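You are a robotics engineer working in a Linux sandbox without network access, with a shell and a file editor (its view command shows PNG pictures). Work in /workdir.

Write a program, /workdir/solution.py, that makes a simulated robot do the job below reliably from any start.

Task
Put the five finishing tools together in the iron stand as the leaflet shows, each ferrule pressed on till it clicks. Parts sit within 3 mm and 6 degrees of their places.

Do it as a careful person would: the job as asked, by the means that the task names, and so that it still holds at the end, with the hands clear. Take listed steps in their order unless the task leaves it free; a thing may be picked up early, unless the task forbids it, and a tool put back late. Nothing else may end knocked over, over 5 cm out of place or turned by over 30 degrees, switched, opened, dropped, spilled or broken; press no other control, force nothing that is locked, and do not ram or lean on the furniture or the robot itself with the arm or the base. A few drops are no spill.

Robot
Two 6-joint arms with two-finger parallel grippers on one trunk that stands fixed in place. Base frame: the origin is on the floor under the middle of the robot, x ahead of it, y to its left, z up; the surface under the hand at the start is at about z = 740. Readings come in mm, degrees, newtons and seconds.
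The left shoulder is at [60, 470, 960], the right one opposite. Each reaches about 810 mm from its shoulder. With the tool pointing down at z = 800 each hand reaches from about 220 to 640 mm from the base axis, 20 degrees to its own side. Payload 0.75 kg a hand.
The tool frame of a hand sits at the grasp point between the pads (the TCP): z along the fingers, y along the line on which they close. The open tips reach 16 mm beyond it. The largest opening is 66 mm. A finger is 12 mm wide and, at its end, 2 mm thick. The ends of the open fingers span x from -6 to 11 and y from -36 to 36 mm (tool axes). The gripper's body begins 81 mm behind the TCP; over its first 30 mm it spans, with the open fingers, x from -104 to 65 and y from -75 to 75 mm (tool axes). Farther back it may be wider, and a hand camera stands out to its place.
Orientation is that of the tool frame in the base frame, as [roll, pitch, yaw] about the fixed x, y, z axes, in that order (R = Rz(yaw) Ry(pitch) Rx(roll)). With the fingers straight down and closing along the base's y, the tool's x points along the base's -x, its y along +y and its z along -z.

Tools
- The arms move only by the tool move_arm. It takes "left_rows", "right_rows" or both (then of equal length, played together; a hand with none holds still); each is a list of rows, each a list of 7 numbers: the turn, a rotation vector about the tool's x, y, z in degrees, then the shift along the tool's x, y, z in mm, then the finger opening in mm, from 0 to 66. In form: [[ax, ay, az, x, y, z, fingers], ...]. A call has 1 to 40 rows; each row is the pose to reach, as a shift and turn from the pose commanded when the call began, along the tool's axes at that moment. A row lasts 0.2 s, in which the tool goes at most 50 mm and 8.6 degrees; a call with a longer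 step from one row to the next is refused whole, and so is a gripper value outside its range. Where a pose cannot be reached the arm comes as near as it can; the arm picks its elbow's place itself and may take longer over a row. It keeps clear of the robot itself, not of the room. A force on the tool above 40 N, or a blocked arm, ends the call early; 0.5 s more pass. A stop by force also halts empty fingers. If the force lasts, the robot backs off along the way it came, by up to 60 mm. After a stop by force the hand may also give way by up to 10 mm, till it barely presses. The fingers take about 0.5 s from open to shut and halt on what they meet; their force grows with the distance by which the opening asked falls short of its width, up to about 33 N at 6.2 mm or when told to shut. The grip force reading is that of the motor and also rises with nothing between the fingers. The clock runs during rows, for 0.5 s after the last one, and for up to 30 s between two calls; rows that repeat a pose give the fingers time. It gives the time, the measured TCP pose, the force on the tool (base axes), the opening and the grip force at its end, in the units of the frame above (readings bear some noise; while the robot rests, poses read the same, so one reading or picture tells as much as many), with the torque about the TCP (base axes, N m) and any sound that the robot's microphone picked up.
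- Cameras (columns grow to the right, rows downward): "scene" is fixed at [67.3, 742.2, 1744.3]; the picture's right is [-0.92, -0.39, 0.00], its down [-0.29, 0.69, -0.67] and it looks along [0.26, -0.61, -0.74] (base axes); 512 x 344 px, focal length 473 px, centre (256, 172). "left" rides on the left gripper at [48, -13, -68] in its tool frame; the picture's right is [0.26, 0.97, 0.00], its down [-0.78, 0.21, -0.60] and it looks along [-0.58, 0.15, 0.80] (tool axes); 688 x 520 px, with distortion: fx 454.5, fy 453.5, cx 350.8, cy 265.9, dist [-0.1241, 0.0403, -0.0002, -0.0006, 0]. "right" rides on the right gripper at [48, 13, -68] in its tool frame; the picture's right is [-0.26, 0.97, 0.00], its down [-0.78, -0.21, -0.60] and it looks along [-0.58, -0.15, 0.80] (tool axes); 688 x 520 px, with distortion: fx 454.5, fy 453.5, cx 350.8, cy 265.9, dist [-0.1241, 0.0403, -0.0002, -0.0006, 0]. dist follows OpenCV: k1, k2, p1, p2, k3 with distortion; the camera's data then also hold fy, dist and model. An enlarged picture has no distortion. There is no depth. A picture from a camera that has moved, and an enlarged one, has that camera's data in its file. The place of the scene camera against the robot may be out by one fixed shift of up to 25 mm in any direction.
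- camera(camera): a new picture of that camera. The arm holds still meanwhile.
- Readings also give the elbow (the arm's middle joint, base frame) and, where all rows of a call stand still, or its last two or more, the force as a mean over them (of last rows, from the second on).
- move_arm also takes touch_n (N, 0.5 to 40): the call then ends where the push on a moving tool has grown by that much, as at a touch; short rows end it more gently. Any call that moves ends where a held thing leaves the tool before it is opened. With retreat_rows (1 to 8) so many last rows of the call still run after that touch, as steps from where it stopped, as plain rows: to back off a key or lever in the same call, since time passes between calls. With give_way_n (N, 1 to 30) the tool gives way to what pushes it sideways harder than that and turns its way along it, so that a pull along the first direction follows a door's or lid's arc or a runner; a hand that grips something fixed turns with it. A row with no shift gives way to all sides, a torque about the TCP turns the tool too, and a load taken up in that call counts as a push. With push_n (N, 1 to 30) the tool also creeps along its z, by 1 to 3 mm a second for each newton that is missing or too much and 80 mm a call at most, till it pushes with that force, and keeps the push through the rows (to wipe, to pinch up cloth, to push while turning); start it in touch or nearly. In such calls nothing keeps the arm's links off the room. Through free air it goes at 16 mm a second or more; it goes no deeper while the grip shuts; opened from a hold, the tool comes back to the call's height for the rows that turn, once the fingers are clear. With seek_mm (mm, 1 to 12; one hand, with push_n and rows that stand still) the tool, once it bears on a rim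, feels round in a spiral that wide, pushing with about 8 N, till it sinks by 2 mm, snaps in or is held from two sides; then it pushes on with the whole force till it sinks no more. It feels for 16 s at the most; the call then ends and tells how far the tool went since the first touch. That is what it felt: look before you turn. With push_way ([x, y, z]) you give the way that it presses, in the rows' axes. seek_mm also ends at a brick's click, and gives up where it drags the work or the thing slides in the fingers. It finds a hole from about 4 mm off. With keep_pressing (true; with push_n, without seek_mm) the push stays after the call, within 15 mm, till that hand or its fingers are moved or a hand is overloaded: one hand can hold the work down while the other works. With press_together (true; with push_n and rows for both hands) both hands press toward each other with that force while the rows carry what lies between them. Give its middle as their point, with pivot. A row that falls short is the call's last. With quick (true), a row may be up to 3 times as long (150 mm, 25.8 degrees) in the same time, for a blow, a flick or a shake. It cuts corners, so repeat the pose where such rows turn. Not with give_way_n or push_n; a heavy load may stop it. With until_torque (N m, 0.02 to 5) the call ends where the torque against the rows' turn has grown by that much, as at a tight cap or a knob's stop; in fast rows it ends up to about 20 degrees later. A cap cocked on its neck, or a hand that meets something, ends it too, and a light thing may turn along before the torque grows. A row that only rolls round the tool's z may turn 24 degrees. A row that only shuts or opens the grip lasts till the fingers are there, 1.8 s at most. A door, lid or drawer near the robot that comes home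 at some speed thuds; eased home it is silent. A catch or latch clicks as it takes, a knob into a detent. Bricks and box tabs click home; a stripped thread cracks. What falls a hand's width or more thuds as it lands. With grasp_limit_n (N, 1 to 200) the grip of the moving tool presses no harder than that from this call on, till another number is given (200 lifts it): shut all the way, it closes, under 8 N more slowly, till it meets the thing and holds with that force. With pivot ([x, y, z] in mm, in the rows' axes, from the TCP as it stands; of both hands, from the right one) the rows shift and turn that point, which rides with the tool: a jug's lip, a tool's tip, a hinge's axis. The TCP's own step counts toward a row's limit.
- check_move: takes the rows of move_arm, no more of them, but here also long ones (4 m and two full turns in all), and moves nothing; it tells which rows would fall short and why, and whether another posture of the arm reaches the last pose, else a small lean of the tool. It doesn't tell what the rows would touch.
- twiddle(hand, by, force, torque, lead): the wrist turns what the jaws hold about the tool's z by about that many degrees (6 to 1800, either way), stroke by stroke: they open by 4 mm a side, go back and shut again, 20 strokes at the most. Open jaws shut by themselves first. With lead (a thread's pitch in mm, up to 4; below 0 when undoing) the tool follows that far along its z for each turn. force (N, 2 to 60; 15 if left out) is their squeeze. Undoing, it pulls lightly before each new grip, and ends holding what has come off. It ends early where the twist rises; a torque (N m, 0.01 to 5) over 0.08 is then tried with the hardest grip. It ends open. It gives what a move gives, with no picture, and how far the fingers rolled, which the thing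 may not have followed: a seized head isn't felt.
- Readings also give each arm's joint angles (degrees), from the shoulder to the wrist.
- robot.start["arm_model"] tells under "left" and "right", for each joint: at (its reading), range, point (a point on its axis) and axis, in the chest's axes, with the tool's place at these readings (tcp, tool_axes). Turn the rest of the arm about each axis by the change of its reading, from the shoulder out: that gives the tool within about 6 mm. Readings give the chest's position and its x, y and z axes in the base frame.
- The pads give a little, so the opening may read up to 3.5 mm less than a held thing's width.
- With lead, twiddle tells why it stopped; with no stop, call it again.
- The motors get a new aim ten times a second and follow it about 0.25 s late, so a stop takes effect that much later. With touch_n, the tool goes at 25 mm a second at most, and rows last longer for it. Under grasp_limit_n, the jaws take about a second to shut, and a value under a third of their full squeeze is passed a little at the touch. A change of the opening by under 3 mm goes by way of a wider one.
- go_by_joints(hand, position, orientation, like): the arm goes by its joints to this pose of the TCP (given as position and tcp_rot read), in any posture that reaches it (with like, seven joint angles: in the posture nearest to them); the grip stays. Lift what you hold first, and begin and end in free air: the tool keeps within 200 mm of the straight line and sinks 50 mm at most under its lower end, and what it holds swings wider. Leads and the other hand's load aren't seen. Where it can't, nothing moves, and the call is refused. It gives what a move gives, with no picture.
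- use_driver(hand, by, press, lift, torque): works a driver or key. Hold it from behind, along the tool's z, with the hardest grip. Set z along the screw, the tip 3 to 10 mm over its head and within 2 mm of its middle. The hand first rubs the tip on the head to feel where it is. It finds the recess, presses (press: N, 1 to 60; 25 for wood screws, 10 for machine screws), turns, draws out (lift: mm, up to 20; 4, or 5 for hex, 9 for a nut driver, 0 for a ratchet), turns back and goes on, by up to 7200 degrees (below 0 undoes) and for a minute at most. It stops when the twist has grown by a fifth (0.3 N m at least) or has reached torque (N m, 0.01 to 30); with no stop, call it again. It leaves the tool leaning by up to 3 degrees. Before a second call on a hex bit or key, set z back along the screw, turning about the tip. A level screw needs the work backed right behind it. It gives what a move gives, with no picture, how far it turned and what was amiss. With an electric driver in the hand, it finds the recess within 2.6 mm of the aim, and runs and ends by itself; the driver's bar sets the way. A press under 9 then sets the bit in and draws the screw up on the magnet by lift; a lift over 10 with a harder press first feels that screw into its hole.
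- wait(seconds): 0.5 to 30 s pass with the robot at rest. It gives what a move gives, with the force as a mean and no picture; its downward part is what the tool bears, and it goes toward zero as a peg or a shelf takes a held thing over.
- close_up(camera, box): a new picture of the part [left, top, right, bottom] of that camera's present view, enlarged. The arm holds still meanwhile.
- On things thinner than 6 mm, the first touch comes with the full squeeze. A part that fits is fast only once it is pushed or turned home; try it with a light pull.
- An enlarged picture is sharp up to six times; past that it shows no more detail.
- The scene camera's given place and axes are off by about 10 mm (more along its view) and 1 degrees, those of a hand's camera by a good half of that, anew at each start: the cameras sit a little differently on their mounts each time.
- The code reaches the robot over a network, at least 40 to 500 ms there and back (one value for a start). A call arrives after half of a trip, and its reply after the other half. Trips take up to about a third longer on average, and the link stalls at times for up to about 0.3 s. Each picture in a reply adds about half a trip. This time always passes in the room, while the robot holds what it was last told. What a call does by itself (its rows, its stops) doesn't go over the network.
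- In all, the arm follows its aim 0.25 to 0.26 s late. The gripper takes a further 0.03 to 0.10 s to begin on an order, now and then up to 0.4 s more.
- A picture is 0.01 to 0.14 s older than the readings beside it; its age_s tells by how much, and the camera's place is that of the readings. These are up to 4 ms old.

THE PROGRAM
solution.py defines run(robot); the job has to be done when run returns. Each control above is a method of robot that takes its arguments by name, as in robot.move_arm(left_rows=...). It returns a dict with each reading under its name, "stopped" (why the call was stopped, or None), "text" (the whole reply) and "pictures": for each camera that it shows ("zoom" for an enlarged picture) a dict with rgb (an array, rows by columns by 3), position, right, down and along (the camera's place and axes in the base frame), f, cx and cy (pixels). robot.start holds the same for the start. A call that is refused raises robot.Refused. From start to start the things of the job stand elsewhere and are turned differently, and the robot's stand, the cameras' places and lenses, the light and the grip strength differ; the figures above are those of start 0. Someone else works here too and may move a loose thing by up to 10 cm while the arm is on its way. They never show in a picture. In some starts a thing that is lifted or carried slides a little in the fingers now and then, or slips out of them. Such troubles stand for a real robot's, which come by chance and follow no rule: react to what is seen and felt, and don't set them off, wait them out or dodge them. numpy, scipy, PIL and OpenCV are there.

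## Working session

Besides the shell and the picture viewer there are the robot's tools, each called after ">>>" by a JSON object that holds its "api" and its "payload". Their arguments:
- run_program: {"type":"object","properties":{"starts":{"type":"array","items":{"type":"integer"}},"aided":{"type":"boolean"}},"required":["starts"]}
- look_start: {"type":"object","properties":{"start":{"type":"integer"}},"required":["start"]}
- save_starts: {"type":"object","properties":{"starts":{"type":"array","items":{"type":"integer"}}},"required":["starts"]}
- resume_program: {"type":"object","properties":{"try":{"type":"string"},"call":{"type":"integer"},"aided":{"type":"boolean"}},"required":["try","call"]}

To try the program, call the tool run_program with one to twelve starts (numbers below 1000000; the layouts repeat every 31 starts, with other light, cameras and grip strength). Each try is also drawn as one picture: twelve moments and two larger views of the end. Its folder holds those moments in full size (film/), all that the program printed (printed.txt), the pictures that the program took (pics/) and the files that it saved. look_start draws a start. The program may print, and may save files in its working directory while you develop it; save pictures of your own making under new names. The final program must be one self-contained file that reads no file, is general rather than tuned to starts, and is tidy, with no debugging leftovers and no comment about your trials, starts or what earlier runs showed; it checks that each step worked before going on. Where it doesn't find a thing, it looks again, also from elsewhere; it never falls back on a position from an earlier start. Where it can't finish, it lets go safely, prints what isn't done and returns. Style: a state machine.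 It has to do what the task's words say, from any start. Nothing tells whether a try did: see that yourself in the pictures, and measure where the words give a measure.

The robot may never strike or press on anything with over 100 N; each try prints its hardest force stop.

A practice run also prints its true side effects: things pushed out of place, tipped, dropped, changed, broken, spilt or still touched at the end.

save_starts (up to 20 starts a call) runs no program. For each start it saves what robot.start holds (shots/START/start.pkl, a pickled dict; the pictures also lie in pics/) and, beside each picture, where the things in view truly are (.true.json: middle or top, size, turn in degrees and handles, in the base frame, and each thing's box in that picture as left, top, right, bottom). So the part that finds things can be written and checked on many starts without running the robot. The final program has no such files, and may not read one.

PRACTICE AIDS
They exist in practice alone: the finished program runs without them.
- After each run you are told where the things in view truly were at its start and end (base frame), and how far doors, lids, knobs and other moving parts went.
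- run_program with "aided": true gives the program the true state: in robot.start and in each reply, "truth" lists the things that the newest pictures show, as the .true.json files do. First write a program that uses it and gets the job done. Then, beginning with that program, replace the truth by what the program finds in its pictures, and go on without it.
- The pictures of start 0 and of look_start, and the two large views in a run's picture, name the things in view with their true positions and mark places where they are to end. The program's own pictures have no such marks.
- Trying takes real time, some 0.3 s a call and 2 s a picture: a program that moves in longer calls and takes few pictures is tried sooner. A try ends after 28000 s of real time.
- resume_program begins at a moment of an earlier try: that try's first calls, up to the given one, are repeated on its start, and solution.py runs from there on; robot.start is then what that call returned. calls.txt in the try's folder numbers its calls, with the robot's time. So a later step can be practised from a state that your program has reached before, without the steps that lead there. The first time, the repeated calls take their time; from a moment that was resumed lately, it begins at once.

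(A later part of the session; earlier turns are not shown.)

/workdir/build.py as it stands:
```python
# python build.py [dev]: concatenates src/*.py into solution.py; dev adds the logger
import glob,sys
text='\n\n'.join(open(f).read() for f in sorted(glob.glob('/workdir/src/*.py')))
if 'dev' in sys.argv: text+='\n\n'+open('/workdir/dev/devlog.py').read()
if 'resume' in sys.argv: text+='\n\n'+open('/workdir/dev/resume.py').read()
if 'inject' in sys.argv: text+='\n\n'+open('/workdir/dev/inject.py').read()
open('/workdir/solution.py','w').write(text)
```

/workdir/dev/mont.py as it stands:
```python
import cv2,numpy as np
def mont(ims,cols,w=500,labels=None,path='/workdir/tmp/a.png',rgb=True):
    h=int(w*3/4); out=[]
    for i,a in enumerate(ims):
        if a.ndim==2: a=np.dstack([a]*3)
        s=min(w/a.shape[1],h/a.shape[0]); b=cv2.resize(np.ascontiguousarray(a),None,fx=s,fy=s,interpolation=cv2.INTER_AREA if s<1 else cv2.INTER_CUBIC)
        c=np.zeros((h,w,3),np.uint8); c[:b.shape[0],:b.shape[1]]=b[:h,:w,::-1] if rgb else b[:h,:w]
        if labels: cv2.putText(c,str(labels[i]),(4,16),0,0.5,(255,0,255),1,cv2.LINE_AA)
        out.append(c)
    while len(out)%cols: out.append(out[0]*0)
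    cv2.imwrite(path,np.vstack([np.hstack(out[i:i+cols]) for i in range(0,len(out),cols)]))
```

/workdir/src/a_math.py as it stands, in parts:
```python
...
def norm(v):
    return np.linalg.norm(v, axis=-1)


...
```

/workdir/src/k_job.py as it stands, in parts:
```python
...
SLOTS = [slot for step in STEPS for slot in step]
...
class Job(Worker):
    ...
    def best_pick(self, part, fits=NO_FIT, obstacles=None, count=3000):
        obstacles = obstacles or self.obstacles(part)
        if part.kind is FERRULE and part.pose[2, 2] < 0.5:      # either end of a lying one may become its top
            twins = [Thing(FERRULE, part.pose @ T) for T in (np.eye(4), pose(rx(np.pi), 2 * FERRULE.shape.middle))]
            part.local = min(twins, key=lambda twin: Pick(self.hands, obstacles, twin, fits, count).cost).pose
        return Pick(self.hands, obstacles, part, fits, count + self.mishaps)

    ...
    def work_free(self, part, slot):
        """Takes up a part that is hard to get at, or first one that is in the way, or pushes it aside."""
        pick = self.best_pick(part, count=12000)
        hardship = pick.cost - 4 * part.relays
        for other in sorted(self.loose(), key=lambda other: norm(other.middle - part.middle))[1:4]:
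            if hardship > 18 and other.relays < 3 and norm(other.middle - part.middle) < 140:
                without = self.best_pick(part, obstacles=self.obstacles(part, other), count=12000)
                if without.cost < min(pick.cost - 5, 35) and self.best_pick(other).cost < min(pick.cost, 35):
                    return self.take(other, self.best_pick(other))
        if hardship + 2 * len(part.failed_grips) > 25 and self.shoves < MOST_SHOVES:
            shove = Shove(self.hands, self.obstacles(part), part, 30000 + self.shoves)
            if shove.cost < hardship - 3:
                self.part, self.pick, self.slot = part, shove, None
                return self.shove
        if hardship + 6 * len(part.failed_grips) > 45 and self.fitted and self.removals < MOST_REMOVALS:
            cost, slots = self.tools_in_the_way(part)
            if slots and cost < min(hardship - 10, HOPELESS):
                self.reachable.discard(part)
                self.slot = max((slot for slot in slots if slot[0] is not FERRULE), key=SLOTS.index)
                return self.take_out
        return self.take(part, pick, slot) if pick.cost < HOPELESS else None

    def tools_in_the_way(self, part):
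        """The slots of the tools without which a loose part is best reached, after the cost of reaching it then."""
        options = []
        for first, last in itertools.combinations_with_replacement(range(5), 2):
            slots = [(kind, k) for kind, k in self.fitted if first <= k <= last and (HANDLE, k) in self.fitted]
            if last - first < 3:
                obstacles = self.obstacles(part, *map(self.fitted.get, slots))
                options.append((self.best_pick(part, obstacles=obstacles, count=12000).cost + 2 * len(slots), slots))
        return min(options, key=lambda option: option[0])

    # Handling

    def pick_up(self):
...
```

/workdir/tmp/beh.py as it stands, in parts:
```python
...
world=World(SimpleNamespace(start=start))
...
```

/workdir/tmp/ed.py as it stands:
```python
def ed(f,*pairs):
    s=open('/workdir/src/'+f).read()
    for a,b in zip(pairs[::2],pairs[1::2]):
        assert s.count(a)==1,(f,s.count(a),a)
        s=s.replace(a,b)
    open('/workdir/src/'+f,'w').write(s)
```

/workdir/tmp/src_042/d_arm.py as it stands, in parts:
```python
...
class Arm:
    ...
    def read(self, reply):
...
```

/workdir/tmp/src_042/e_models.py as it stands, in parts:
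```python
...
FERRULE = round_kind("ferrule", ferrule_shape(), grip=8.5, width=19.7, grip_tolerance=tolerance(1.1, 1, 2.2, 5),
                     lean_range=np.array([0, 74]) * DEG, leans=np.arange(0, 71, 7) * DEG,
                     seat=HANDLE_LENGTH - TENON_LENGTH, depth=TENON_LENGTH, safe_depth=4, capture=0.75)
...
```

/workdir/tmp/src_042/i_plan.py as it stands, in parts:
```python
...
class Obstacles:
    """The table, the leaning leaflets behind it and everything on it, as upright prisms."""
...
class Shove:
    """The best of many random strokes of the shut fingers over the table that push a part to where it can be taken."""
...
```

```bash
cd /workdir && cat tmp/beh.py; cat dev/summ.sh; cat dev/lib.py | head -40; cat dev/snap.py
```

```text
import sys,time; sys.path.insert(0,'dev')
from lib import *
import lib
for r in ('024_start38','024_start35','024_start33'):
    try:
        w=np.load(f'runs/{r}/chart.npz')['wall']; print(r,[int((w[:,y+480]<=0).argmax()+60) for y in (-150,-50,30,130,250)])
    except Exception as e: print(r,e)
start=pickle.load(open('shots/0/start.pkl','rb'))
world=World(SimpleNamespace(start=start))
def chart(line):
    c=Chart(); c.clutter[:]=0; c.clutter[:115]=101
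    c.wall=signed_distance(np.broadcast_to(np.arange(780)[:,None]+60>line,MAP_SIZE)); return c
cases=[('ring',(492,26,96),(602,-16,108)),('star',(510,30,-90),(609,-6,165)),('bar',(510,30,-90),(614,83,-18)),('ring',(510,30,-90),(610,-8,-126)),('bar',(560,80,-90),(630,13,-70)),('triangle',(507,39,-90),(577,-4,116)),('ring',(560,80,-90),(663,101,-19))]
for name,s,h in cases:
    kind=HEADS[name]; S=spin(2,s[2]*DEG,(*s[:2],TABLE)); stand=Thing(STAND,S); c=chart(s[0]+int(sys.argv[1]))
    part=Thing(kind,spin(2,(h[2]-90)*DEG,(*h[:2],0))@kind.rests[0])
    hs=[Thing(HANDLE,S@pose(None,(x,0,10))) for x in SOCKETS]
    out=[]; t=time.time()
    for gone in [(),(0,),(4,),(0,1),(3,4),(0,1,2),(2,3,4),(0,1,2,3,4)]:
        ob=Obstacles([stand]+[x for k,x in enumerate(hs) if k not in gone],c)
        out.append(f'{gone}:{Pick(world.hands,ob,part,count=12000).cost:.0f}')
    ob=Obstacles([stand]+hs,c)
    print(name,s,h,*out,'shove',round(Shove(world.hands,ob,part).cost,1),f'{time.time()-t:.0f}s',flush=True)
#!/bin/bash
# usage: summ.sh RUNNUMBER [pattern] [width] [lines]
cd /workdir
for d in runs/$1_start*; do echo "== ${d#runs/} $(grep -h 'END ' $d/log.txt | grep -v MEND | cut -c1-70) | dips $(grep -c ' dip ' $d/log.txt) relay $(grep -c RELAY $d/log.txt) search $(grep -c SEARCH $d/log.txt)"; grep -h "${2:-MISHAP\|CRASH\|CAPPED\|SHOVE\|MEND\|STOPPED\|REFUSED\|DOUBT\|INJECT}" $d/log.txt | sed 's/ t[0-9]* c[0-9]*\]/]/' | cut -c1-${3:-90} | head -${4:-12}; done
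import glob,pickle,sys
for _f in sorted(glob.glob(__import__('os').environ.get('SRC','/workdir/src')+'/*.py')):
    exec(compile(open(_f).read(),_f,'exec'))
np.set_printoptions(precision=2,suppress=True,linewidth=200,sign=' ',floatmode='fixed')
DOWN=spin(1,np.pi)
def toolpose(side,p,tilt,az=0,roll=0):
    d=np.array(p)-SHOULDERS[side]
    return spin(2,heading(d)+az*DEG,p)@spin(1,np.pi-tilt*DEG)@spin(2,roll*DEG)
import sys,os,pickle,glob
sys.path.insert(0,'/workdir/dev')
from lib import *
from mont import mont
import lib
KINDS={'stand':STAND,'handle':HANDLE,'ferrule':FERRULE,**HEADS}
class U(pickle.Unpickler):
    def persistent_load(s,p):
        if p[0]=='kind': return KINDS[p[1]]
        if p[0]=='class': return getattr(lib,p[1])
        if p[0]=='chart':
            c=Chart()
            if s.chart:
                z=np.load(s.dir+'/chart.npz'); c.clutter=z['clutter']; c.wall=z['wall'].astype(np.float32); old=Chart.carve; Chart.carve=staticmethod(lambda _:(c.clutter,c.wall<=0)); c=Chart([1]); Chart.carve=staticmethod(old)
            return c
        return None
_blank=Chart()
def load(run,n,chart=False):
    d=(glob.glob(f'/workdir/runs/{run}')+glob.glob(f'/workdir/tmp/{run}'))[0]
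    u=U(open(f'{d}/snap/{n}.pkl','rb')); u.dir=d; u.chart=chart
    w,h,data=u.load(); data['rgb']=cv2.imdecode(data['png'],1)
    for t in w.things:
        for k,v in vars(Thing(STAND,np.eye(4))).items(): vars(t).setdefault(k,v)
    return w,h,data
def draw(shot,things,scale=1,gam=.7):
    im=cv2.resize((255*(shot.picture.rgb/255.)**gam).astype(np.uint8),None,fx=scale,fy=scale,interpolation=cv2.INTER_CUBIC)
    shot.settle()
    for t in things:
        X,u,n=shot.outline(t.kind.shape,t.pose,shot.screens(t,t.pose))
        for a in u: cv2.circle(im,tuple(int(v) for v in np.round(((a+.5)*scale-.5)*8)),8,(0,255,255) if not t.holder else (255,0,255),-1,cv2.LINE_AA,3)
    return im
def view(run,n,scale=1):
    w,h,d=load(run,n); sh=w.digest(h,d)
    return draw(sh,w.things+[sh.fingers],scale)
if __name__=='__main__':
    ns=sys.argv[2:]
    mont([view(sys.argv[1],n) for n in ns],min(2,len(ns)) if len(ns)<5 else 3,688 if len(ns)<5 else 560,ns)
```

```bash
cd /workdir && python - <<'E'
s=open('tmp/beh.py').read()
s=s.replace("""    ob=Obstacles([stand]+hs,c)
    print(name,s,h,*out,'shove',round(Shove(world.hands,ob,part).cost,1),""","""    ob=Obstacles([stand]+hs,c)
    near=sorted(hs,key=lambda x:norm(x.middle-part.middle))
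    print(name,s,h,*out,'shove',[round(Shove(world.hands,Obstacles([stand]+near[n:],c),part).cost,1) for n in (0,3,5)],""")
open('tmp/beh.py','w').write(s)
E
(OMP_NUM_THREADS=1 timeout 500 python tmp/beh.py 120 > tmp/o1 2>&1 & OMP_NUM_THREADS=1 timeout 500 python tmp/beh.py 128 > tmp/o2 2>&1; wait); cat tmp/o1 tmp/o2
```

```text
024_start38 [622, 622, 622, 624, 624]
024_start35 [742, 620, 620, 620, 620]
024_start33 [628, 628, 626, 626, 734]
ring (492, 26, 96) (602, -16, 108) ():63 (0,):16 (4,):63 (0, 1):15 (3, 4):63 (0, 1, 2):14 (2, 3, 4):18 (0, 1, 2, 3, 4):14 shove [inf, np.float64(17.5), np.float64(17.4)] 27s
star (510, 30, -90) (609, -6, 165) ():inf (0,):inf (4,):37 (0, 1):inf (3, 4):14 (0, 1, 2):inf (2, 3, 4):14 (0, 1, 2, 3, 4):14 shove [np.float64(32.5), np.float64(17.6), np.float64(16.7)] 33s
bar (510, 30, -90) (614, 83, -18) ():19 (0,):13 (4,):19 (0, 1):13 (3, 4):19 (0, 1, 2):13 (2, 3, 4):19 (0, 1, 2, 3, 4):13 shove [np.float64(23.0), np.float64(15.0), np.float64(15.0)] 60s
ring (510, 30, -90) (610, -8, -126) ():143 (0,):143 (4,):102 (0, 1):143 (3, 4):71 (0, 1, 2):143 (2, 3, 4):71 (0, 1, 2, 3, 4):71 shove [inf, np.float64(29.3), np.float64(17.8)] 13s
bar (560, 80, -90) (630, 13, -70) ():inf (0,):inf (4,):inf (0, 1):inf (3, 4):inf (0, 1, 2):inf (2, 3, 4):inf (0, 1, 2, 3, 4):inf shove [inf, inf, inf] 8s
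triangle (507, 39, -90) (577, -4, 116) ():40 (0,):40 (4,):21 (0, 1):40 (3, 4):14 (0, 1, 2):52 (2, 3, 4):13 (0, 1, 2, 3, 4):13 shove [np.float64(29.1), np.float64(13.5), np.float64(12.4)] 29s
ring (560, 80, -90) (663, 101, -19) ():inf (0,):33 (4,):inf (0, 1):15 (3, 4):inf (0, 1, 2):14 (2, 3, 4):inf (0, 1, 2, 3, 4):14 shove [np.float64(33.4), np.float64(18.9), np.float64(18.5)] 15s
024_start38 [622, 622, 622, 624, 624]
024_start35 [742, 620, 620, 620, 620]
024_start33 [628, 628, 626, 626, 734]
ring (492, 26, 96) (602, -16, 108) ():17 (0,):12 (4,):17 (0, 1):11 (3, 4):17 (0, 1, 2):11 (2, 3, 4):17 (0, 1, 2, 3, 4):11 shove [np.float64(21.3), np.float64(15.8), np.float64(15.5)] 28s
star (510, 30, -90) (609, -6, 165) ():inf (0,):inf (4,):26 (0, 1):inf (3, 4):14 (0, 1, 2):inf (2, 3, 4):14 (0, 1, 2, 3, 4):14 shove [np.float64(31.4), np.float64(16.4), np.float64(15.5)] 35s
bar (510, 30, -90) (614, 83, -18) ():18 (0,):13 (4,):18 (0, 1):13 (3, 4):18 (0, 1, 2):13 (2, 3, 4):18 (0, 1, 2, 3, 4):13 shove [np.float64(21.0), np.float64(13.6), np.float64(13.6)] 88s
ring (510, 30, -90) (610, -8, -126) ():143 (0,):143 (4,):102 (0, 1):143 (3, 4):71 (0, 1, 2):143 (2, 3, 4):71 (0, 1, 2, 3, 4):71 shove [np.float64(31.8), np.float64(28.1), np.float64(16.7)] 16s
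bar (560, 80, -90) (630, 13, -70) ():inf (0,):inf (4,):inf (0, 1):inf (3, 4):inf (0, 1, 2):inf (2, 3, 4):inf (0, 1, 2, 3, 4):inf shove [inf, inf, inf] 8s
triangle (507, 39, -90) (577, -4, 116) ():40 (0,):40 (4,):21 (0, 1):40 (3, 4):14 (0, 1, 2):52 (2, 3, 4):13 (0, 1, 2, 3, 4):13 shove [np.float64(29.1), np.float64(13.5), np.float64(12.4)] 30s
ring (560, 80, -90) (663, 101, -19) ():inf (0,):33 (4,):inf (0, 1):15 (3, 4):inf (0, 1, 2):14 (2, 3, 4):inf (0, 1, 2, 3, 4):14 shove [np.float64(32.3), np.float64(17.3), np.float64(16.6)] 19s
```

```bash
cd /workdir && python - <<'E'
import sys; sys.path.insert(0,'tmp')
from ed import ed
ed('k_job.py','''                self.slot = max((slot for slot in slots if slot[0] is not FERRULE), key=SLOTS.index)
''','''                _, k = min(slots, key=lambda slot: norm(self.fitted[slot].middle - part.middle))
                self.slot = max((slot for slot in slots if slot[1] == k and slot[0] is not FERRULE), key=SLOTS.index)
''','''        """The slots of the tools without which a loose part is best reached, after the cost of reaching it then."""
''','''        """The cost of getting at a loose part once some neighbouring tools are out of the way, and their slots.
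        The last resort is to push it with the stand cleared."""
''','''            if last - first < 3:
                obstacles = self.obstacles(part, *map(self.fitted.get, slots))
                options.append((self.best_pick(part, obstacles=obstacles, count=12000).cost + 2 * len(slots), slots))
''','''            obstacles = self.obstacles(part, *map(self.fitted.get, slots))
            if last - first < 3:
                options.append((self.best_pick(part, obstacles=obstacles, count=12000).cost + 2 * len(slots), slots))
            elif last - first == 4:
                options.append((Shove(self.hands, obstacles, part).cost + 2 * len(slots), slots))
''')
E
python build.py dev && (DROP="{'ring':(598,-8,-126,0,0)}" OMP_NUM_THREADS=1 timeout 575 python dev/mock.py 7 > tmp/m7.txt 2>&1 & DROP="{'star':(597,-6,165,0,0)}" OMP_NUM_THREADS=1 timeout 575 python dev/mock.py 9 > tmp/m9.txt 2>&1 ; wait); for k in 7 9; do grep -v "touch cross" tmp/m$k.txt | tail -8; awk '/left the tool/{p=1} p' tmp/mock$k/log.txt | grep "way\|TAKE\|SHOVE\|PICK\|MISHAP\|CRASH\|FIT\|END" | cut -c1-130 | head -40; done
```

```text
7 calls 1097 red[-100, 0, 10] star[-100, 0, 80] yellow[-50, 0, 10] ring[-50, 0, 80] green[0, 0, 10] bar[0, 0, 80] blue[50, 0, 10] cross[50, 0, 80] white[100, 0, 10] triangle[100, 0, 80] ferrule[-100, 0, 87] ferrule[50, 0, 87] ferrule[-50, 0, 87] ferrule[100, 0, 87] ferrule[0, 0, 87]
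[692 t692 c96] MISHAP travel the move was stopped
[698 t698 c97] PICK bar[ 292.8 -132.0  746.5] left cost 3.3 w13 lean 66f cant 0 slot
[710 t710 c98] FIT the green tool's bar
[738 t738 c117]   in the way ring 25.5 ["the blue tool's handle", "the white tool's handle", "the blue tool's ferrule", "the white
[738 t738 c117] TAKE_OUT the blue tool's handle
[772 t772 c136]   in the way ring 22.6 ["the white tool's handle", "the white tool's ferrule"]
[772 t772 c136] TAKE_OUT the white tool's handle
[793 t793 c141] MISHAP set_down the held part has shifted
[817 t817 c145] PICK ring[597.7  -8.1 748.0] right cost 17.0 w13 lean 76f cant 0 FETCH
[857 t857 c149] PICK blue handle[ 351.1 -137.2  785.0] right cost 0.3 w24 lean 15 cant 0 slot
[874 t874 c152] FIT the blue tool's handle
[897 t897 c155] PICK white handle[426.4   1.7 785.0] right cost 0.0 w24 lean 15 cant 0 slot
[914 t914 c157] FIT the white tool's handle
[940 t940 c159] PICK ring[351.1  14.1 747.7] left cost 2.5 w13 lean 66f cant 0 slot
[965 t965 c162] FIT the yellow tool's ring
[986 t986 c164] PICK cross[352.9 -56.0 748.3] right cost 2.6 w13 lean 65f cant 0 slot
[1008 t1008 c166] FIT the blue tool's cross
[1039 t1039 c169] PICK triangle[ 518.8 -242.0  750.2] right cost 3.4 w13 lean 73f cant 0 slot
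[1057 t1057 c171] FIT the white tool's triangle
[1097 t1097 c179] END real 3 min, rss 485 MB
  touch ring -2.5 call 555
  touch ring -2.5 call 555
9 calls 1067 red[-100, 0, 10] star[-100, 0, 80] yellow[-50, 0, 10] ring[-50, 0, 80] green[0, 0, 10] bar[0, 0, 80] blue[50, 0, 10] cross[50, 0, 80] white[100, 0, 10] triangle[100, 0, 80] ferrule[100, 0, 87] ferrule[-50, 0, 87] ferrule[0, 0, 87] ferrule[50, 0, 87] ferrule[-100, 0, 87]
[584 t584 c70] MISHAP travel the move was stopped
[594 t594 c90]   in the way star 28.7 ["the blue tool's handle", "the white tool's handle", "the blue tool's ferrule", "the white 
[594 t594 c90] TAKE_OUT the blue tool's handle
[628 t628 c113]   in the way star 25.0 ["the white tool's handle", "the white tool's ferrule"]
[628 t628 c113] TAKE_OUT the white tool's handle
[648 t648 c118] MISHAP set_down the held part has shifted
[669 t669 c123] PICK star[597.2  -5.5 748.8] right cost 17.9 w13 lean 115 cant -4 FETCH
[702 t702 c127] PICK blue handle[350.8 149.2 785.0] right cost 0.4 w24 lean 44f cant 0 slot
[719 t719 c128] FIT the blue tool's handle
[749 t749 c131] PICK white handle[260.2  46.3 785.0] right cost 0.0 w24 lean 15 cant 0 slot
[765 t765 c134] FIT the white tool's handle
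[786 t786 c136] PICK star[322.1   1.3 749.1] left cost 2.6 w13 lean 66f cant 0 slot
[803 t803 c138] FIT the red tool's star
[830 t830 c140] PICK ring[ 527.5 -265.5  748.0] right cost 3.9 w13 lean 77 cant 0 slot
[847 t847 c141] FIT the yellow tool's ring
[879 t879 c144] PICK bar[414.4  31.3 746.5] left cost 3.3 w13 lean 66f cant 0 slot
[894 t894 c146] FIT the green tool's bar
[918 t918 c149] PICK cross[ 352.1 -148.3  748.4] right cost 2.6 w13 lean 66f cant 0 slot
[922 t922 c150] MISHAP grip the part is not to be seen
[926 t926 c151] PICK cross[ 352.1 -148.3  748.4] right cost 3.9 w13 lean 79 cant 0 slot
[931 t931 c152] MISHAP grip the part has moved
[935 t935 c153] PICK cross[ 351.4 -148.7  747.6] right cost 4.8 w13 lean 79 cant 0 slot
[954 t954 c154] FIT the blue tool's cross
[1005 t1005 c158] PICK triangle[372.4 -60.6 750.4] right cost 3.2 w13 lean 64f cant 0 slot
[1020 t1020 c161] FIT the white tool's triangle
[1067 t1067 c169] END real 3 min, rss 474 MB
```

```bash
cd /workdir && du -sh runs/* | sort -h | tail -5; du -sh runs shots pics tmp; df -h /workdir | tail -1; rm -rf tmp/mock7/snap tmp/mock9/snap; echo 0 > tmp/SEED; echo 62 > tmp/CAP; rm -f tmp/STOP; cp -r src tmp/src_044; python build.py dev inject; awk 'length>120' src/*.py
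```

```text
21M	runs/012_start0
22M	runs/007_start0
35M	runs/005_start0
73M	runs/043_start196
74M	runs/043_start197
448M	runs
147M	shots
4.0K	pics
157M	tmp
/dev/vda        252G  2.2G   79G   3% /
```

>>> {"api": "run_program", "payload": {"starts": [160,161,162,163,164,165,166,167], "aided": true}}

```text
start 160: the program ran to its end; ended at 1768 s after 1123 calls; force stops 0; side effects: none; picture: runs/044_start160/film.png
truly, at the start (base frame, mm): iron tool stand middle [492.0, 26.0, 757.0], turned 96.0 degrees; red handle middle [548.0, 265.0, 785.0], turned -134.0 degrees; star head middle [323.0, -197.0, 749.0], turned 152.0 degrees; yellow handle middle [493.0, 185.0, 785.0], turned -120.0 degrees; ring head middle [353.0, -259.0, 748.0], turned 85.0 degrees; green handle middle [278.0, 45.0, 785.0], turned 107.0 degrees; bar head middle [379.0, -21.0, 746.0], turned -41.0 degrees; blue handle middle [413.0, 248.0, 785.0], turned 37.0 degrees; cross head middle [410.0, -97.0, 748.0], turned -17.0 degrees; white handle middle [420.0, 97.0, 785.0], turned 98.0 degrees; triangle head middle [555.0, -111.0, 750.0], turned -164.0 degrees; ferrule middle [579.0, 88.0, 747.0], turned 15.0 degrees; ferrule middle [629.0, 328.0, 747.0], turned -50.0 degrees; ferrule middle [427.0, 141.0, 747.0], turned 168.0 degrees; ferrule middle [321.0, -29.0, 747.0], turned -123.0 degrees; ferrule middle [338.0, 81.0, 747.0], turned -29.0 degrees
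truly, at the end (base frame, mm): iron tool stand middle [493.0, 26.0, 757.0], turned 96.0 degrees; red handle middle [504.0, -74.0, 795.0], turned -57.0 degrees; star head middle [505.0, -74.0, 845.0], turned -118.0 degrees; yellow handle middle [498.0, -24.0, 795.0], turned -139.0 degrees; ring head middle [498.0, -24.0, 845.0], turned -19.0 degrees; green handle middle [493.0, 26.0, 795.0], turned 175.0 degrees; bar head middle [493.0, 25.0, 845.0], turned -82.0 degrees; blue handle middle [487.0, 75.0, 795.0], turned 2.0 degrees; cross head middle [487.0, 75.0, 845.0], turned 6.0 degrees; white handle middle [482.0, 125.0, 795.0], turned -161.0 degrees; triangle head middle [484.0, 122.0, 845.0], turned -144.0 degrees; ferrule middle [498.0, -24.0, 833.0], turned 20.0 degrees; ferrule middle [493.0, 26.0, 833.0], turned -23.0 degrees; ferrule middle [504.0, -74.0, 833.0], turned 108.0 degrees; ferrule middle [482.0, 125.0, 833.0], turned -19.0 degrees; ferrule middle [487.0, 75.0, 833.0], turned 21.0 degrees

start 161: the program ran to its end; ended at 2118 s after 1133 calls; force stops 1, the hardest at 40 N; side effects: head triangle is still touched; picture: runs/044_start161/film.png
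truly, at the start (base frame, mm): iron tool stand middle [560.0, 180.0, 757.0], turned -90.0 degrees; red handle middle [539.0, 375.0, 785.0], turned 41.0 degrees; star head middle [617.0, -65.0, 749.0], turned -88.0 degrees; yellow handle middle [457.0, 211.0, 785.0], turned 30.0 degrees; ring head middle [478.0, -86.0, 748.0], turned -93.0 degrees; green handle middle [599.0, 399.0, 785.0], turned -17.0 degrees; bar head middle [372.0, -88.0, 746.0], turned -166.0 degrees; blue handle middle [632.0, 181.0, 785.0], turned 174.0 degrees; cross head middle [587.0, 26.0, 748.0], turned 35.0 degrees; white handle middle [632.0, 134.0, 785.0], turned -174.0 degrees; triangle head middle [413.0, 303.0, 750.0], turned 83.0 degrees; ferrule middle [634.0, 350.0, 747.0], turned 31.0 degrees; ferrule middle [382.0, 169.0, 747.0], turned 30.0 degrees; ferrule middle [501.0, 68.0, 747.0], turned -88.0 degrees; ferrule middle [619.0, -142.0, 747.0], turned -41.0 degrees; head block middle [550.0, -20.0, 754.0], turned -90.0 degrees
truly, at the end (base frame, mm): iron tool stand middle [560.0, 180.0, 757.0], turned -90.0 degrees; red handle middle [560.0, 280.0, 795.0], turned 48.0 degrees; ring head middle [478.0, -86.0, 748.0], turned -93.0 degrees; bar head middle [560.0, 180.0, 845.0], turned -91.0 degrees; triangle head middle [281.0, 72.0, 783.0], turned -1.0 degrees; ferrule middle [560.0, 280.0, 833.0], turned -107.0 degrees; head block middle [550.0, -20.0, 754.0], turned -90.0 degrees; wooden spacer middle [550.0, 505.0, 750.0], turned -90.0 degrees; rosette type middle [615.0, 520.0, 752.0], turned -90.0 degrees; banded wax cake middle [495.0, -310.0, 748.0], turned -94.0 degrees
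truly, parts that move: brown mailer left wall top turns from 90 (shut) to 0 (open) degrees: -0 at the start, -0 to -0 on the way, -0 at the end; brown mailer left outer wall turns from 90 (shut) to 0 (open) degrees: -0 at the start, -0 to -0 on the way, -0 at the end

start 162: the program ran to its end; ended at 2047 s after 1315 calls; force stops 0; side effects: head triangle is still touched; picture: runs/044_start162/film.png
truly, at the start (base frame, mm): iron tool stand middle [510.0, 30.0, 757.0], turned -90.0 degrees; red handle middle [573.0, 50.0, 785.0], turned 13.0 degrees; star head middle [437.0, -13.0, 749.0], turned -32.0 degrees; yellow handle middle [423.0, 55.0, 785.0], turned -66.0 degrees; ring head middle [281.0, 75.0, 748.0], turned -143.0 degrees; green handle middle [422.0, 264.0, 785.0], turned 164.0 degrees; bar head middle [293.0, -132.0, 750.0], turned -171.0 degrees; blue handle middle [454.0, 135.0, 785.0], turned -172.0 degrees; cross head middle [353.0, -56.0, 748.0], turned -81.0 degrees; white handle middle [318.0, 236.0, 785.0], turned 111.0 degrees; triangle head middle [519.0, -243.0, 750.0], turned -48.0 degrees; ferrule middle [534.0, 245.0, 747.0], turned -146.0 degrees; ferrule middle [297.0, -164.0, 747.0], turned 108.0 degrees; ferrule middle [558.0, 188.0, 747.0], turned -151.0 degrees; ferrule middle [332.0, 90.0, 747.0], turned -115.0 degrees; ferrule middle [582.0, 143.0, 747.0], turned -82.0 degrees
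truly, at the end (base frame, mm): iron tool stand middle [509.0, 30.0, 757.0], turned -89.0 degrees; red handle middle [508.0, 130.0, 795.0], turned -33.0 degrees; star head middle [508.0, 129.0, 845.0], turned -162.0 degrees; yellow handle middle [508.0, 80.0, 795.0], turned 153.0 degrees; ring head middle [508.0, 80.0, 845.0], turned 147.0 degrees; green handle middle [509.0, 30.0, 795.0], turned 137.0 degrees; bar head middle [509.0, 31.0, 845.0], turned -90.0 degrees; blue handle middle [509.0, -20.0, 795.0], turned 169.0 degrees; cross head middle [509.0, -20.0, 845.0], turned -91.0 degrees; white handle middle [510.0, -70.0, 795.0], turned -112.0 degrees; triangle head middle [348.0, 3.0, 765.0], turned 59.0 degrees; ferrule middle [508.0, 130.0, 833.0], turned 154.0 degrees; ferrule middle [510.0, -70.0, 833.0], turned 20.0 degrees; ferrule middle [509.0, 30.0, 833.0], turned 177.0 degrees; ferrule middle [509.0, -20.0, 833.0], turned -142.0 degrees; ferrule middle [508.0, 80.0, 833.0], turned 78.0 degrees

start 163: the program ran to its end; ended at 2080 s after 1152 calls; force stops 0; side effects: handle red is still touched; picture: runs/044_start163/film.png
truly, at the start (base frame, mm): iron tool stand middle [487.0, -7.0, 757.0], turned -92.0 degrees; red handle middle [352.0, -44.0, 785.0], turned 115.0 degrees; star head middle [313.0, -191.0, 749.0], turned 66.0 degrees; yellow handle middle [520.0, 196.0, 785.0], turned -77.0 degrees; ring head middle [570.0, -19.0, 748.0], turned -5.0 degrees; green handle middle [607.0, 334.0, 785.0], turned 21.0 degrees; bar head middle [593.0, -229.0, 746.0], turned 62.0 degrees; blue handle middle [361.0, 12.0, 785.0], turned 83.0 degrees; cross head middle [272.0, -29.0, 748.0], turned 111.0 degrees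; white handle middle [419.0, 144.0, 785.0], turned 136.0 degrees; triangle head middle [414.0, -72.0, 750.0], turned -40.0 degrees; ferrule middle [425.0, 263.0, 747.0], turned -98.0 degrees; ferrule middle [284.0, 174.0, 747.0], turned 18.0 degrees; ferrule middle [316.0, 128.0, 747.0], turned -67.0 degrees; ferrule middle [406.0, -241.0, 747.0], turned -47.0 degrees; ferrule middle [368.0, 114.0, 747.0], turned 35.0 degrees
truly, at the end (base frame, mm): iron tool stand middle [487.0, -7.0, 757.0], turned -92.0 degrees; red handle middle [494.0, 91.0, 799.0], turned 134.0 degrees; star head middle [277.0, 163.0, 747.0], turned 170.0 degrees; yellow handle middle [336.0, -150.0, 785.0], turned 102.0 degrees; ring head middle [279.0, 75.0, 748.0], turned 158.0 degrees; green handle middle [352.0, 148.0, 785.0], turned 40.0 degrees; bar head middle [593.0, -229.0, 746.0], turned 62.0 degrees; blue handle middle [350.0, -2.0, 785.0], turned 88.0 degrees; cross head middle [520.0, -14.0, 748.0], turned -8.0 degrees; white handle middle [276.0, -15.0, 785.0], turned -119.0 degrees; triangle head middle [414.0, -72.0, 750.0], turned -40.0 degrees; ferrule middle [497.0, 89.0, 836.0], turned 157.0 degrees; ferrule middle [276.0, -15.0, 823.0], turned -35.0 degrees; ferrule middle [350.0, -2.0, 823.0], turned -93.0 degrees; ferrule middle [352.0, 148.0, 823.0], turned 164.0 degrees; ferrule middle [336.0, -150.0, 823.0], turned -151.0 degrees
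truly, parts that move: brown mailer left inner wall turns from 90 (shut) to 0 (open) degrees: -0 at the start, -0 to -0 on the way, -0 at the end

start 164: the program ran to its end; ended at 2043 s after 1253 calls; force stops 0; side effects: none; picture: runs/044_start164/film.png
truly, at the start (base frame, mm): iron tool stand middle [510.0, 30.0, 757.0], turned -90.0 degrees; red handle middle [560.0, 185.0, 785.0], turned -78.0 degrees; star head middle [433.0, -50.0, 749.0], turned 21.0 degrees; yellow handle middle [454.0, 212.0, 785.0], turned 75.0 degrees; ring head middle [527.0, -266.0, 748.0], turned 41.0 degrees; green handle middle [513.0, 239.0, 785.0], turned -95.0 degrees; bar head middle [414.0, 31.0, 746.0], turned -174.0 degrees; blue handle middle [413.0, 292.0, 785.0], turned -2.0 degrees; cross head middle [576.0, -23.0, 748.0], turned 136.0 degrees; white handle middle [357.0, 186.0, 785.0], turned 4.0 degrees; triangle head middle [372.0, -61.0, 750.0], turned -72.0 degrees; ferrule middle [272.0, 147.0, 747.0], turned -9.0 degrees; ferrule middle [404.0, 112.0, 747.0], turned 64.0 degrees; ferrule middle [578.0, 61.0, 747.0], turned 103.0 degrees; ferrule middle [635.0, -270.0, 747.0], turned 143.0 degrees; ferrule middle [366.0, 29.0, 747.0], turned -106.0 degrees
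truly, at the end (base frame, mm): iron tool stand middle [510.0, 30.0, 757.0], turned -90.0 degrees; red handle middle [510.0, 130.0, 795.0], turned -92.0 degrees; star head middle [510.0, 131.0, 845.0], turned 54.0 degrees; yellow handle middle [510.0, 80.0, 795.0], turned 12.0 degrees; ring head middle [510.0, 80.0, 845.0], turned -29.0 degrees; green handle middle [510.0, 30.0, 795.0], turned -152.0 degrees; bar head middle [510.0, 30.0, 845.0], turned 90.0 degrees; blue handle middle [510.0, -20.0, 795.0], turned 103.0 degrees; cross head middle [510.0, -20.0, 845.0], turned 180.0 degrees; white handle middle [510.0, -70.0, 795.0], turned 135.0 degrees; triangle head middle [508.0, -67.0, 845.0], turned 30.0 degrees; ferrule middle [510.0, -70.0, 833.0], turned -33.0 degrees; ferrule middle [510.0, 130.0, 833.0], turned 27.0 degrees; ferrule middle [510.0, 30.0, 833.0], turned 78.0 degrees; ferrule middle [510.0, -20.0, 833.0], turned -5.0 degrees; ferrule middle [510.0, 80.0, 833.0], turned -45.0 degrees

start 165: the program ran to its end; ended at 1302 s after 894 calls; force stops 0; side effects: none; picture: runs/044_start165/film.png
truly, at the start (base frame, mm): iron tool stand middle [560.0, 80.0, 757.0], turned -90.0 degrees; red handle middle [383.0, 174.0, 785.0], turned -113.0 degrees; star head middle [471.0, -45.0, 749.0], turned 95.0 degrees; yellow handle middle [629.0, 304.0, 785.0], turned -90.0 degrees; ring head middle [416.0, -39.0, 748.0], turned -157.0 degrees; green handle middle [309.0, 274.0, 785.0], turned -121.0 degrees; bar head middle [634.0, 98.0, 746.0], turned -78.0 degrees; blue handle middle [410.0, 381.0, 785.0], turned -139.0 degrees; cross head middle [503.0, -191.0, 748.0], turned 127.0 degrees; white handle middle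 [437.0, 94.0, 785.0], turned 60.0 degrees; triangle head middle [600.0, -163.0, 750.0], turned -103.0 degrees; ferrule middle [488.0, 157.0, 747.0], turned 98.0 degrees; ferrule middle [473.0, 38.0, 747.0], turned 34.0 degrees; ferrule middle [445.0, 180.0, 747.0], turned -12.0 degrees; ferrule middle [590.0, 311.0, 747.0], turned -67.0 degrees; ferrule middle [323.0, -80.0, 747.0], turned 156.0 degrees
truly, at the end (base frame, mm): iron tool stand middle [560.0, 80.0, 757.0], turned -90.0 degrees; red handle middle [560.0, 180.0, 795.0], turned -92.0 degrees; star head middle [562.0, 180.0, 845.0], turned -90.0 degrees; yellow handle middle [560.0, 130.0, 795.0], turned -146.0 degrees; ring head middle [561.0, 130.0, 845.0], turned -40.0 degrees; green handle middle [560.0, 80.0, 795.0], turned -34.0 degrees; bar head middle [560.0, 80.0, 845.0], turned 89.0 degrees; blue handle middle [560.0, 30.0, 795.0], turned 124.0 degrees; cross head middle [656.0, 59.0, 748.0], turned 134.0 degrees; white handle middle [561.0, -20.0, 795.0], turned 57.0 degrees; triangle head middle [559.0, -22.0, 845.0], turned 150.0 degrees; ferrule middle [560.0, 130.0, 833.0], turned 136.0 degrees; ferrule middle [560.0, 80.0, 833.0], turned 42.0 degrees; ferrule middle [560.0, 180.0, 833.0], turned -12.0 degrees; ferrule middle [561.0, -20.0, 833.0], turned -89.0 degrees; ferrule middle [560.0, 30.0, 833.0], turned -157.0 degrees
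truly, parts that move: brown mailer front wall turns from 90 (shut) to 0 (open) degrees: 0 at the start, 0 to 0 on the way, 0 at the end
Not done: the blue tool's cross

start 166: the program ran to its end; ended at 2127 s after 1134 calls; force stops 0; side effects: none; picture: runs/044_start166/film.png
truly, at the start (base frame, mm): iron tool stand middle [513.0, 241.0, 757.0], turned 175.0 degrees; red handle middle [601.0, 308.0, 785.0], turned 103.0 degrees; star head middle [561.0, -186.0, 749.0], turned -102.0 degrees; yellow handle middle [382.0, 163.0, 785.0], turned 112.0 degrees; ring head middle [544.0, -134.0, 748.0], turned 85.0 degrees; green handle middle [522.0, 178.0, 785.0], turned -179.0 degrees; bar head middle [395.0, -48.0, 746.0], turned 1.0 degrees; blue handle middle [379.0, 375.0, 785.0], turned -142.0 degrees; cross head middle [421.0, -161.0, 748.0], turned -169.0 degrees; white handle middle [453.0, 371.0, 785.0], turned 163.0 degrees; triangle head middle [506.0, 34.0, 750.0], turned -23.0 degrees; ferrule middle [592.0, 169.0, 747.0], turned -95.0 degrees; ferrule middle [548.0, 133.0, 747.0], turned 75.0 degrees; ferrule middle [502.0, 307.0, 747.0], turned 89.0 degrees; ferrule middle [597.0, 105.0, 747.0], turned -119.0 degrees; ferrule middle [500.0, 128.0, 747.0], turned -164.0 degrees
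truly, at the end (base frame, mm): iron tool stand middle [513.0, 241.0, 757.0], turned 175.0 degrees; red handle middle [613.0, 232.0, 795.0], turned 99.0 degrees; star head middle [612.0, 232.0, 845.0], turned 104.0 degrees; yellow handle middle [563.0, 236.0, 795.0], turned 127.0 degrees; ring head middle [563.0, 236.0, 845.0], turned -21.0 degrees; green handle middle [513.0, 241.0, 795.0], turned 51.0 degrees; bar head middle [513.0, 240.0, 845.0], turned -5.0 degrees; blue handle middle [463.0, 245.0, 795.0], turned 74.0 degrees; cross head middle [464.0, 245.0, 845.0], turned -5.0 degrees; white handle middle [414.0, 249.0, 795.0], turned 6.0 degrees; triangle head middle [414.0, 246.0, 845.0], turned 175.0 degrees; ferrule middle [464.0, 245.0, 833.0], turned 1.0 degrees; ferrule middle [563.0, 236.0, 833.0], turned 108.0 degrees; ferrule middle [414.0, 249.0, 833.0], turned -19.0 degrees; ferrule middle [513.0, 241.0, 833.0], turned -67.0 degrees; ferrule middle [613.0, 232.0, 833.0], turned -129.0 degrees

start 167: the program ran to its end; ended at 2066 s after 1175 calls; force stops 0; side effects: none; picture: runs/044_start167/film.png
truly, at the start (base frame, mm): iron tool stand middle [507.0, 39.0, 757.0], turned -90.0 degrees; red handle middle [412.0, 315.0, 785.0], turned 25.0 degrees; star head middle [375.0, 79.0, 749.0], turned -145.0 degrees; yellow handle middle [571.0, 253.0, 785.0], turned -61.0 degrees; ring head middle [351.0, -12.0, 748.0], turned -82.0 degrees; green handle middle [474.0, 256.0, 785.0], turned 163.0 degrees; bar head middle [516.0, -134.0, 746.0], turned -109.0 degrees; blue handle middle [574.0, 117.0, 785.0], turned -63.0 degrees; cross head middle [442.0, -204.0, 748.0], turned -75.0 degrees; white handle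 middle [657.0, 291.0, 785.0], turned 47.0 degrees; triangle head middle [482.0, -239.0, 750.0], turned 78.0 degrees; ferrule middle [452.0, 111.0, 747.0], turned 97.0 degrees; ferrule middle [360.0, -83.0, 747.0], turned 148.0 degrees; ferrule middle [516.0, 265.0, 747.0], turned -15.0 degrees; ferrule middle [433.0, 30.0, 747.0], turned 48.0 degrees; letter m type middle [435.0, 370.0, 752.0], turned -90.0 degrees
truly, at the end (base frame, mm): iron tool stand middle [507.0, 39.0, 757.0], turned -90.0 degrees; red handle middle [508.0, 140.0, 795.0], turned 11.0 degrees; star head middle [509.0, 140.0, 845.0], turned -90.0 degrees; yellow handle middle [507.0, 90.0, 795.0], turned -79.0 degrees; ring head middle [511.0, 66.0, 799.0], turned 37.0 degrees; green handle middle [507.0, 40.0, 795.0], turned 122.0 degrees; bar head middle [427.0, 186.0, 747.0], turned 42.0 degrees; blue handle middle [507.0, -11.0, 795.0], turned 23.0 degrees; cross head middle [362.0, 71.0, 748.0], turned 59.0 degrees; white handle middle [506.0, -61.0, 795.0], turned 23.0 degrees; triangle head middle [505.0, -64.0, 845.0], turned 151.0 degrees; ferrule middle [508.0, 140.0, 833.0], turned 63.0 degrees; ferrule middle [506.0, -61.0, 833.0], turned -79.0 degrees; ferrule middle [507.0, 90.0, 833.0], turned 176.0 degrees; ferrule middle [507.0, -11.0, 833.0], turned -101.0 degrees; ferrule middle [507.0, 40.0, 833.0], turned -2.0 degrees
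truly, parts that move: brown mailer left inner wall turns from 90 (shut) to 0 (open) degrees: -0 at the start, -0 to -0 on the way, -0 at the end; brown mailer left wall top turns from 90 (shut) to 0 (open) degrees: -0 at the start, -0 to -0 on the way, -0 at the end; brown mailer left outer wall turns from 90 (shut) to 0 (open) degrees: -0 at the start, -0 to -0 on the way, -0 at the end; brown mailer left back ear turns from 90 (shut) to 0 (open) degrees: 0 at the start, 0 to 0 on the way, 0 at the end
```

```bash
cd /workdir; du -sh runs; dev/summ.sh 044 "MISHAP\|CRASH\|CAPPED\|SHOVE\|STOPPED\|REFUSED\|DOUBT\|INJECT\|TAKE_OUT" 110 40 | grep -v "travel the move was stopped"
```

```text
2.6G	runs
== 044_start160 [1123 t1768 c316] END real 55 min, rss 493 MB | dips 20 relay 4 search 9
[56] DOUBT_STAND 
[225] MISHAP grip the part is not to be seen
[464] INJECT star 13 22 at [445.1 -66.5 882.6] stand frame [-88.2  56.7 142.5]
[531] INJECT ring 20 24 at [484.9 -31.4 924.9] stand frame [-57.5  13.2 184.9]
[569] INJECT cross 26 30 at [475.0  66.7 927.7] stand frame [ 41.0  12.3 187.7]
[643] INJECT bar 5 5 at [492.2  25.7 877.9] stand frame [ -2.0  -0.4 137.9]
[647] MISHAP fit the move was stopped
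[674] SHOVE bar[602.4  35.8 746.3] left cost 31.6 [ -5.6 -17.1   0.0] -> [599.7  29.5 746.3]
[699] SHOVE bar[595.3  28.7 746.2] left cost 31.3 [  3.7 -11.4   0.0] -> [597.6  25.0 746.2]
[723] SHOVE bar[598.3  22.9 747.1] left cost 31.7 [ -0.0 -12.0   0.0] -> [596.7  20.2 747.1]
[744] MISHAP steer the hand is held up
[754] TAKE_OUT the green tool's handle
[786] TAKE_OUT the blue tool's cross
[1047] INJECT triangle 27 33 at [481.2 128.5 950.6] stand frame [ 97.0  -4.0 210.6]
== 044_start161 [1134 t2118 c437] END real 62 min, rss 517 MB | dips 16 relay 6 search 5
[45] SHOVE star[610.3 -66.5 748.6] right cost 19.6 [-34.2 -11.1   0.0] -> [585.9 -65.4 748.6]
[508] INJECT bar 27 28 at [554.0 181.9 884.7] stand frame [ -2.5  -0.9 144.7]
[529] MISHAP steer the hand is held up
[539] MISHAP steer the hand is held up
[549] MISHAP steer the hand is held up
[553] SHOVE bar[634.5 182.7 747.0] left cost 18.6 [ 0.0 36.0  0.0] -> [635.4 197.6 747.0]
[566] MISHAP steer the hand is held up
[581] MISHAP grip that is out of reach
[591] MISHAP steer the hand is held up
[608] MISHAP steer the hand is held up
[612] SHOVE bar[634.5 182.4 746.9] left cost 16.7 [-3.7 11.4  0.0] -> [634.3 187.2 746.9]
[619] MISHAP steer the hand is held up
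[625] SHOVE bar[634.5 182.4 746.9] left cost 16.7 [ -3.7 -11.4   0.0] -> [634.8 181.2 746.9]
[632] MISHAP steer the hand is held up
[638] SHOVE bar[634.4 182.1 746.4] left cost 18.9 [ -9.3 -28.5   0.0] -> [633.9 175.7 746.4]
[646] MISHAP steer the hand is held up
[652] SHOVE bar[634.4 182.2 746.4] left cost 18.4 [ 3.5 -4.9  0.0] -> [634.5 182.0 746.4]
[698] MISHAP steer the hand is held up
[714] MISHAP steer the hand is held up
[728] STOPPED stopped in row 6 (left hand): the force on the tool passed its limit at 40 N (the readings are f
[730] MISHAP grip the move was stopped
[739] MISHAP grip something is in the way
[743] SHOVE bar[634.2 181.4 746.2] left cost 19.2 [-7.1 -9.7  0.0] -> [633.2 179.3 746.2]
[867] INJECT cross 20 21 at [554.8 130.1 885.6] stand frame [ 50.0   0.3 145.6]
[900] TAKE_OUT the blue tool's handle
[968] MISHAP grip something is in the way
[1044] MISHAP grip the part has moved
[1134] CAPPED
== 044_start162 [1316 t2047 c341] END real 62 min, rss 557 MB | dips 18 relay 7 search 15
[482] INJECT star 21 34 at [524.8  47.9 884.0] stand frame [-20.4  17.2 144.0]
[502] SHOVE star[591.8  57.0 748.0] left cost 30.6 [ -0.0 -18.0   0.0] -> [591.5  46.3 748.0]
[527] SHOVE star[594.0  42.7 748.5] left cost 31.6 [ 1.9 -5.7  0.0] -> [594.2  42.4 748.5]
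[549] SHOVE star[595.6  39.0 749.3] left cost 31.7 [ -0.0 -12.0   0.0] -> [597.1  37.1 749.3]
[564] MISHAP steer the hand is held up
[574] TAKE_OUT the green tool's handle
[608] TAKE_OUT the yellow tool's handle
[642] SHOVE star[595.7  36.1 748.1] left cost 30.9 [ -0.0 -24.0   0.0] -> [596.1  24.0 748.1]
[675] SHOVE star[594.0  23.0 748.5] left cost 30.0 [ -5.6 -17.1   0.0] -> [590.3  10.7 748.5]
[701] SHOVE star[587.3  16.5 748.8] left cost 28.1 [ -9.3 -28.5   0.0] -> [581.1   5.7 748.8]
[725] SHOVE star[580.5   5.8 748.5] left cost 29.2 [-7.1 -9.7  0.0] -> [580.4   5.7 748.5]
[755] SHOVE star[580.5   4.9 748.6] left cost 29.2 [ -3.7 -11.4   0.0] -> [581.4   0.8 748.6]
[778] TAKE_OUT the blue tool's handle
[802] MISHAP set_down the held part has shifted
[1026] INJECT ring 22 26 at [506.2  79.9 910.6] stand frame [-51.9  -0.5 170.6]
[1130] MISHAP grip the part has moved
[1152] INJECT bar 18 27 at [487.6  15.2 882.0] stand frame [ 12.4 -20.2 142.0]
[1219] INJECT cross 15 25 at [445.6 -16.4 862.2] stand frame [ 44.0 -62.2 122.1]
[1287] INJECT triangle 19 32 at [ 499.6 -100.5  875.1] stand frame [128.4  -9.9 135.1]
[1316] CAPPED
== 044_start163 [1153 t2080 c445] END real 62 min, rss 522 MB | dips 13 relay 8 search 12
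[487] INJECT star 16 26 at [ 474.6 -133.8  876.0] stand frame [129.7  -7.0 136.0]
[552] INJECT ring 22 37 at [444.1  50.0 859.6] stand frame [-53.7 -43.3 119.6]
[630] INJECT cross 18 20 at [484.4 -56.9 892.8] stand frame [ 51.9   0.3 152.8]
[665] SHOVE cross[523.5 -22.6 747.0] right cost 33.9 [-11.4   3.7   0.0] -> [521.9 -21.9 747.0]
[688] SHOVE cross[520.2 -20.0 747.2] right cost 34.2 [-9.7  7.1  0.0] -> [519.4 -19.0 747.2]
[715] SHOVE cross[519.6 -15.6 747.5] right cost 34.8 [-3.5  4.9  0.0] -> [519.2 -15.3 747.5]
[740] SHOVE cross[518.4 -14.7 747.3] right cost 34.0 [ 0.0 18.0  0.0] -> [518.1 -14.4 747.3]
[774] SHOVE cross[518.6 -13.8 747.1] right cost 35.0 [-1.9  5.7  0.0] -> [518.3 -13.4 747.1]
[809] TAKE_OUT the green tool's handle
[843] TAKE_OUT the blue tool's handle
[876] SHOVE cross[517.3 -11.7 747.1] right cost 34.7 [-9.7 -7.1  0.0] -> [517.2 -11.7 747.1]
[900] SHOVE cross[519.6 -12.4 747.2] right cost 34.9 [-3.5  4.9  0.0] -> [519.5 -12.3 747.2]
[928] SHOVE cross[519.6 -11.3 747.5] right cost 34.9 [-4.9  3.5  0.0] -> [519.3 -11.0 747.5]
[962] TAKE_OUT the yellow tool's ring
[994] TAKE_OUT the yellow tool's handle
[1026] TAKE_OUT the white tool's handle
[1058] TAKE_OUT the red tool's star
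[1091] TAKE_OUT the red tool's handle
[1153] CAPPED
== 044_start164 [1253 t2043 c289] END real 62 min, rss 536 MB | dips 18 relay 10 search 6
[488] INJECT ring 20 28 at [528.7  38.7 898.0] stand frame [ -8.2  24.0 158.0]
[535] INJECT bar 15 28 at [492.5  59.3 894.8] stand frame [-28.2  -9.8 154.8]
[568] INJECT cross 24 30 at [503.8 -20.1 946.9] stand frame [ 50.7  -0.9 206.9]
[583] TAKE_OUT the blue tool's handle
[618] SHOVE cross[592.6  -0.3 748.4] right cost 32.8 [1.9 5.7 0.0] -> [592.6  -0.1 748.4]
[656] TAKE_OUT the white tool's handle
[769] MISHAP grip the part is not to be seen
[874] INJECT triangle 29 30 at [504.8 -74.0 887.7] stand frame [104.3  -0.5 147.7]
[941] INJECT star 18 21 at [505.4 128.0 903.3] stand frame [-97.6   1.0 163.3]
[1028] MISHAP steer the hand is held up
[1137] MISHAP grip the part has moved
== 044_start165 [894 t1302 c178] END real 39 min, rss 492 MB | dips 17 relay 4 search 6
[469] MISHAP grip the part is not to be seen
[536] INJECT ring 15 24 at [554.9  94.6 916.2] stand frame [-33.1  -7.5 176.2]
[598] INJECT bar 17 25 at [557.5  69.8 933.8] stand frame [ -8.9  -4.7 193.8]
[700] INJECT star 20 26 at [533.6 179.1 964.8] stand frame [-117.0  -33.6  224.9]
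[769] INJECT cross 19 22 at [559.5  13.1 903.5] stand frame [ 47.3  -0.3 163.5]
[806] INJECT triangle 16 23 at [446.4  40.5 879.7] stand frame [  24.6 -114.7  139.7]
== 044_start166 [1135 t2127 c391] END real 62 min, rss 512 MB | dips 14 relay 6 search 10
[439] INJECT triangle 22 27 at [415.8 249.0 919.6] stand frame [ 98.7   2.3 179.6]
[495] INJECT bar 3 5 at [514.5 243.0 876.9] stand frame [ -0.0   1.0 136.9]
[499] MISHAP fit the move was stopped
[674] INJECT cross 24 33 at [455.8 222.5 929.5] stand frame [ 56.2  26.1 189.4]
[775] INJECT star 28 37 at [597.2 204.5 931.0] stand frame [-85.3  32.4 191.0]
[875] INJECT ring 10 11 at [562.9 238.3 888.0] stand frame [-48.5   1.1 148.0]
[1008] SHOVE ring[490.5 466.6 750.2] left cost 18.6 [54.0  0.0  0.0] -> [514.8 462.4 750.2]
[1135] CAPPED
== 044_start167 [1176 t2065 c458] END real 62 min, rss 605 MB | dips 11 relay 2 search 10
[162] SHOVE bar[ 511.0 -138.1  746.6] right cost 12.1 [-74.2  24.1   0.0] -> [ 455.1 -103.3  746.6]
[359] SHOVE cross[ 436.5 -207.5  748.4] right cost 23.8 [-36.0   0.0   0.0] -> [ 420.6 -214.5  748.4]
[714] MISHAP grip the part is not to be seen
[953] INJECT star 19 26 at [504.4 135.0 945.6] stand frame [-99.0  -0.6 205.7]
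[979] INJECT ring 17 22 at [506.5  83.8 920.7] stand frame [-47.8   2.1 180.8]
[993] MISHAP grip the part is not to be seen
[1014] INJECT cross 20 27 at [499.0 -15.3 907.7] stand frame [ 50.7  -4.2 167.7]
[1042] INJECT triangle 5 7 at [499.6 -67.2 885.1] stand frame [102.6  -3.5 145.1]
[1056] MISHAP grip the part is not to be seen
[1160] INJECT bar 16 25 at [479.5  34.6 872.9] stand frame [  0.9 -24.3 132.9]
[1176] CAPPED
```

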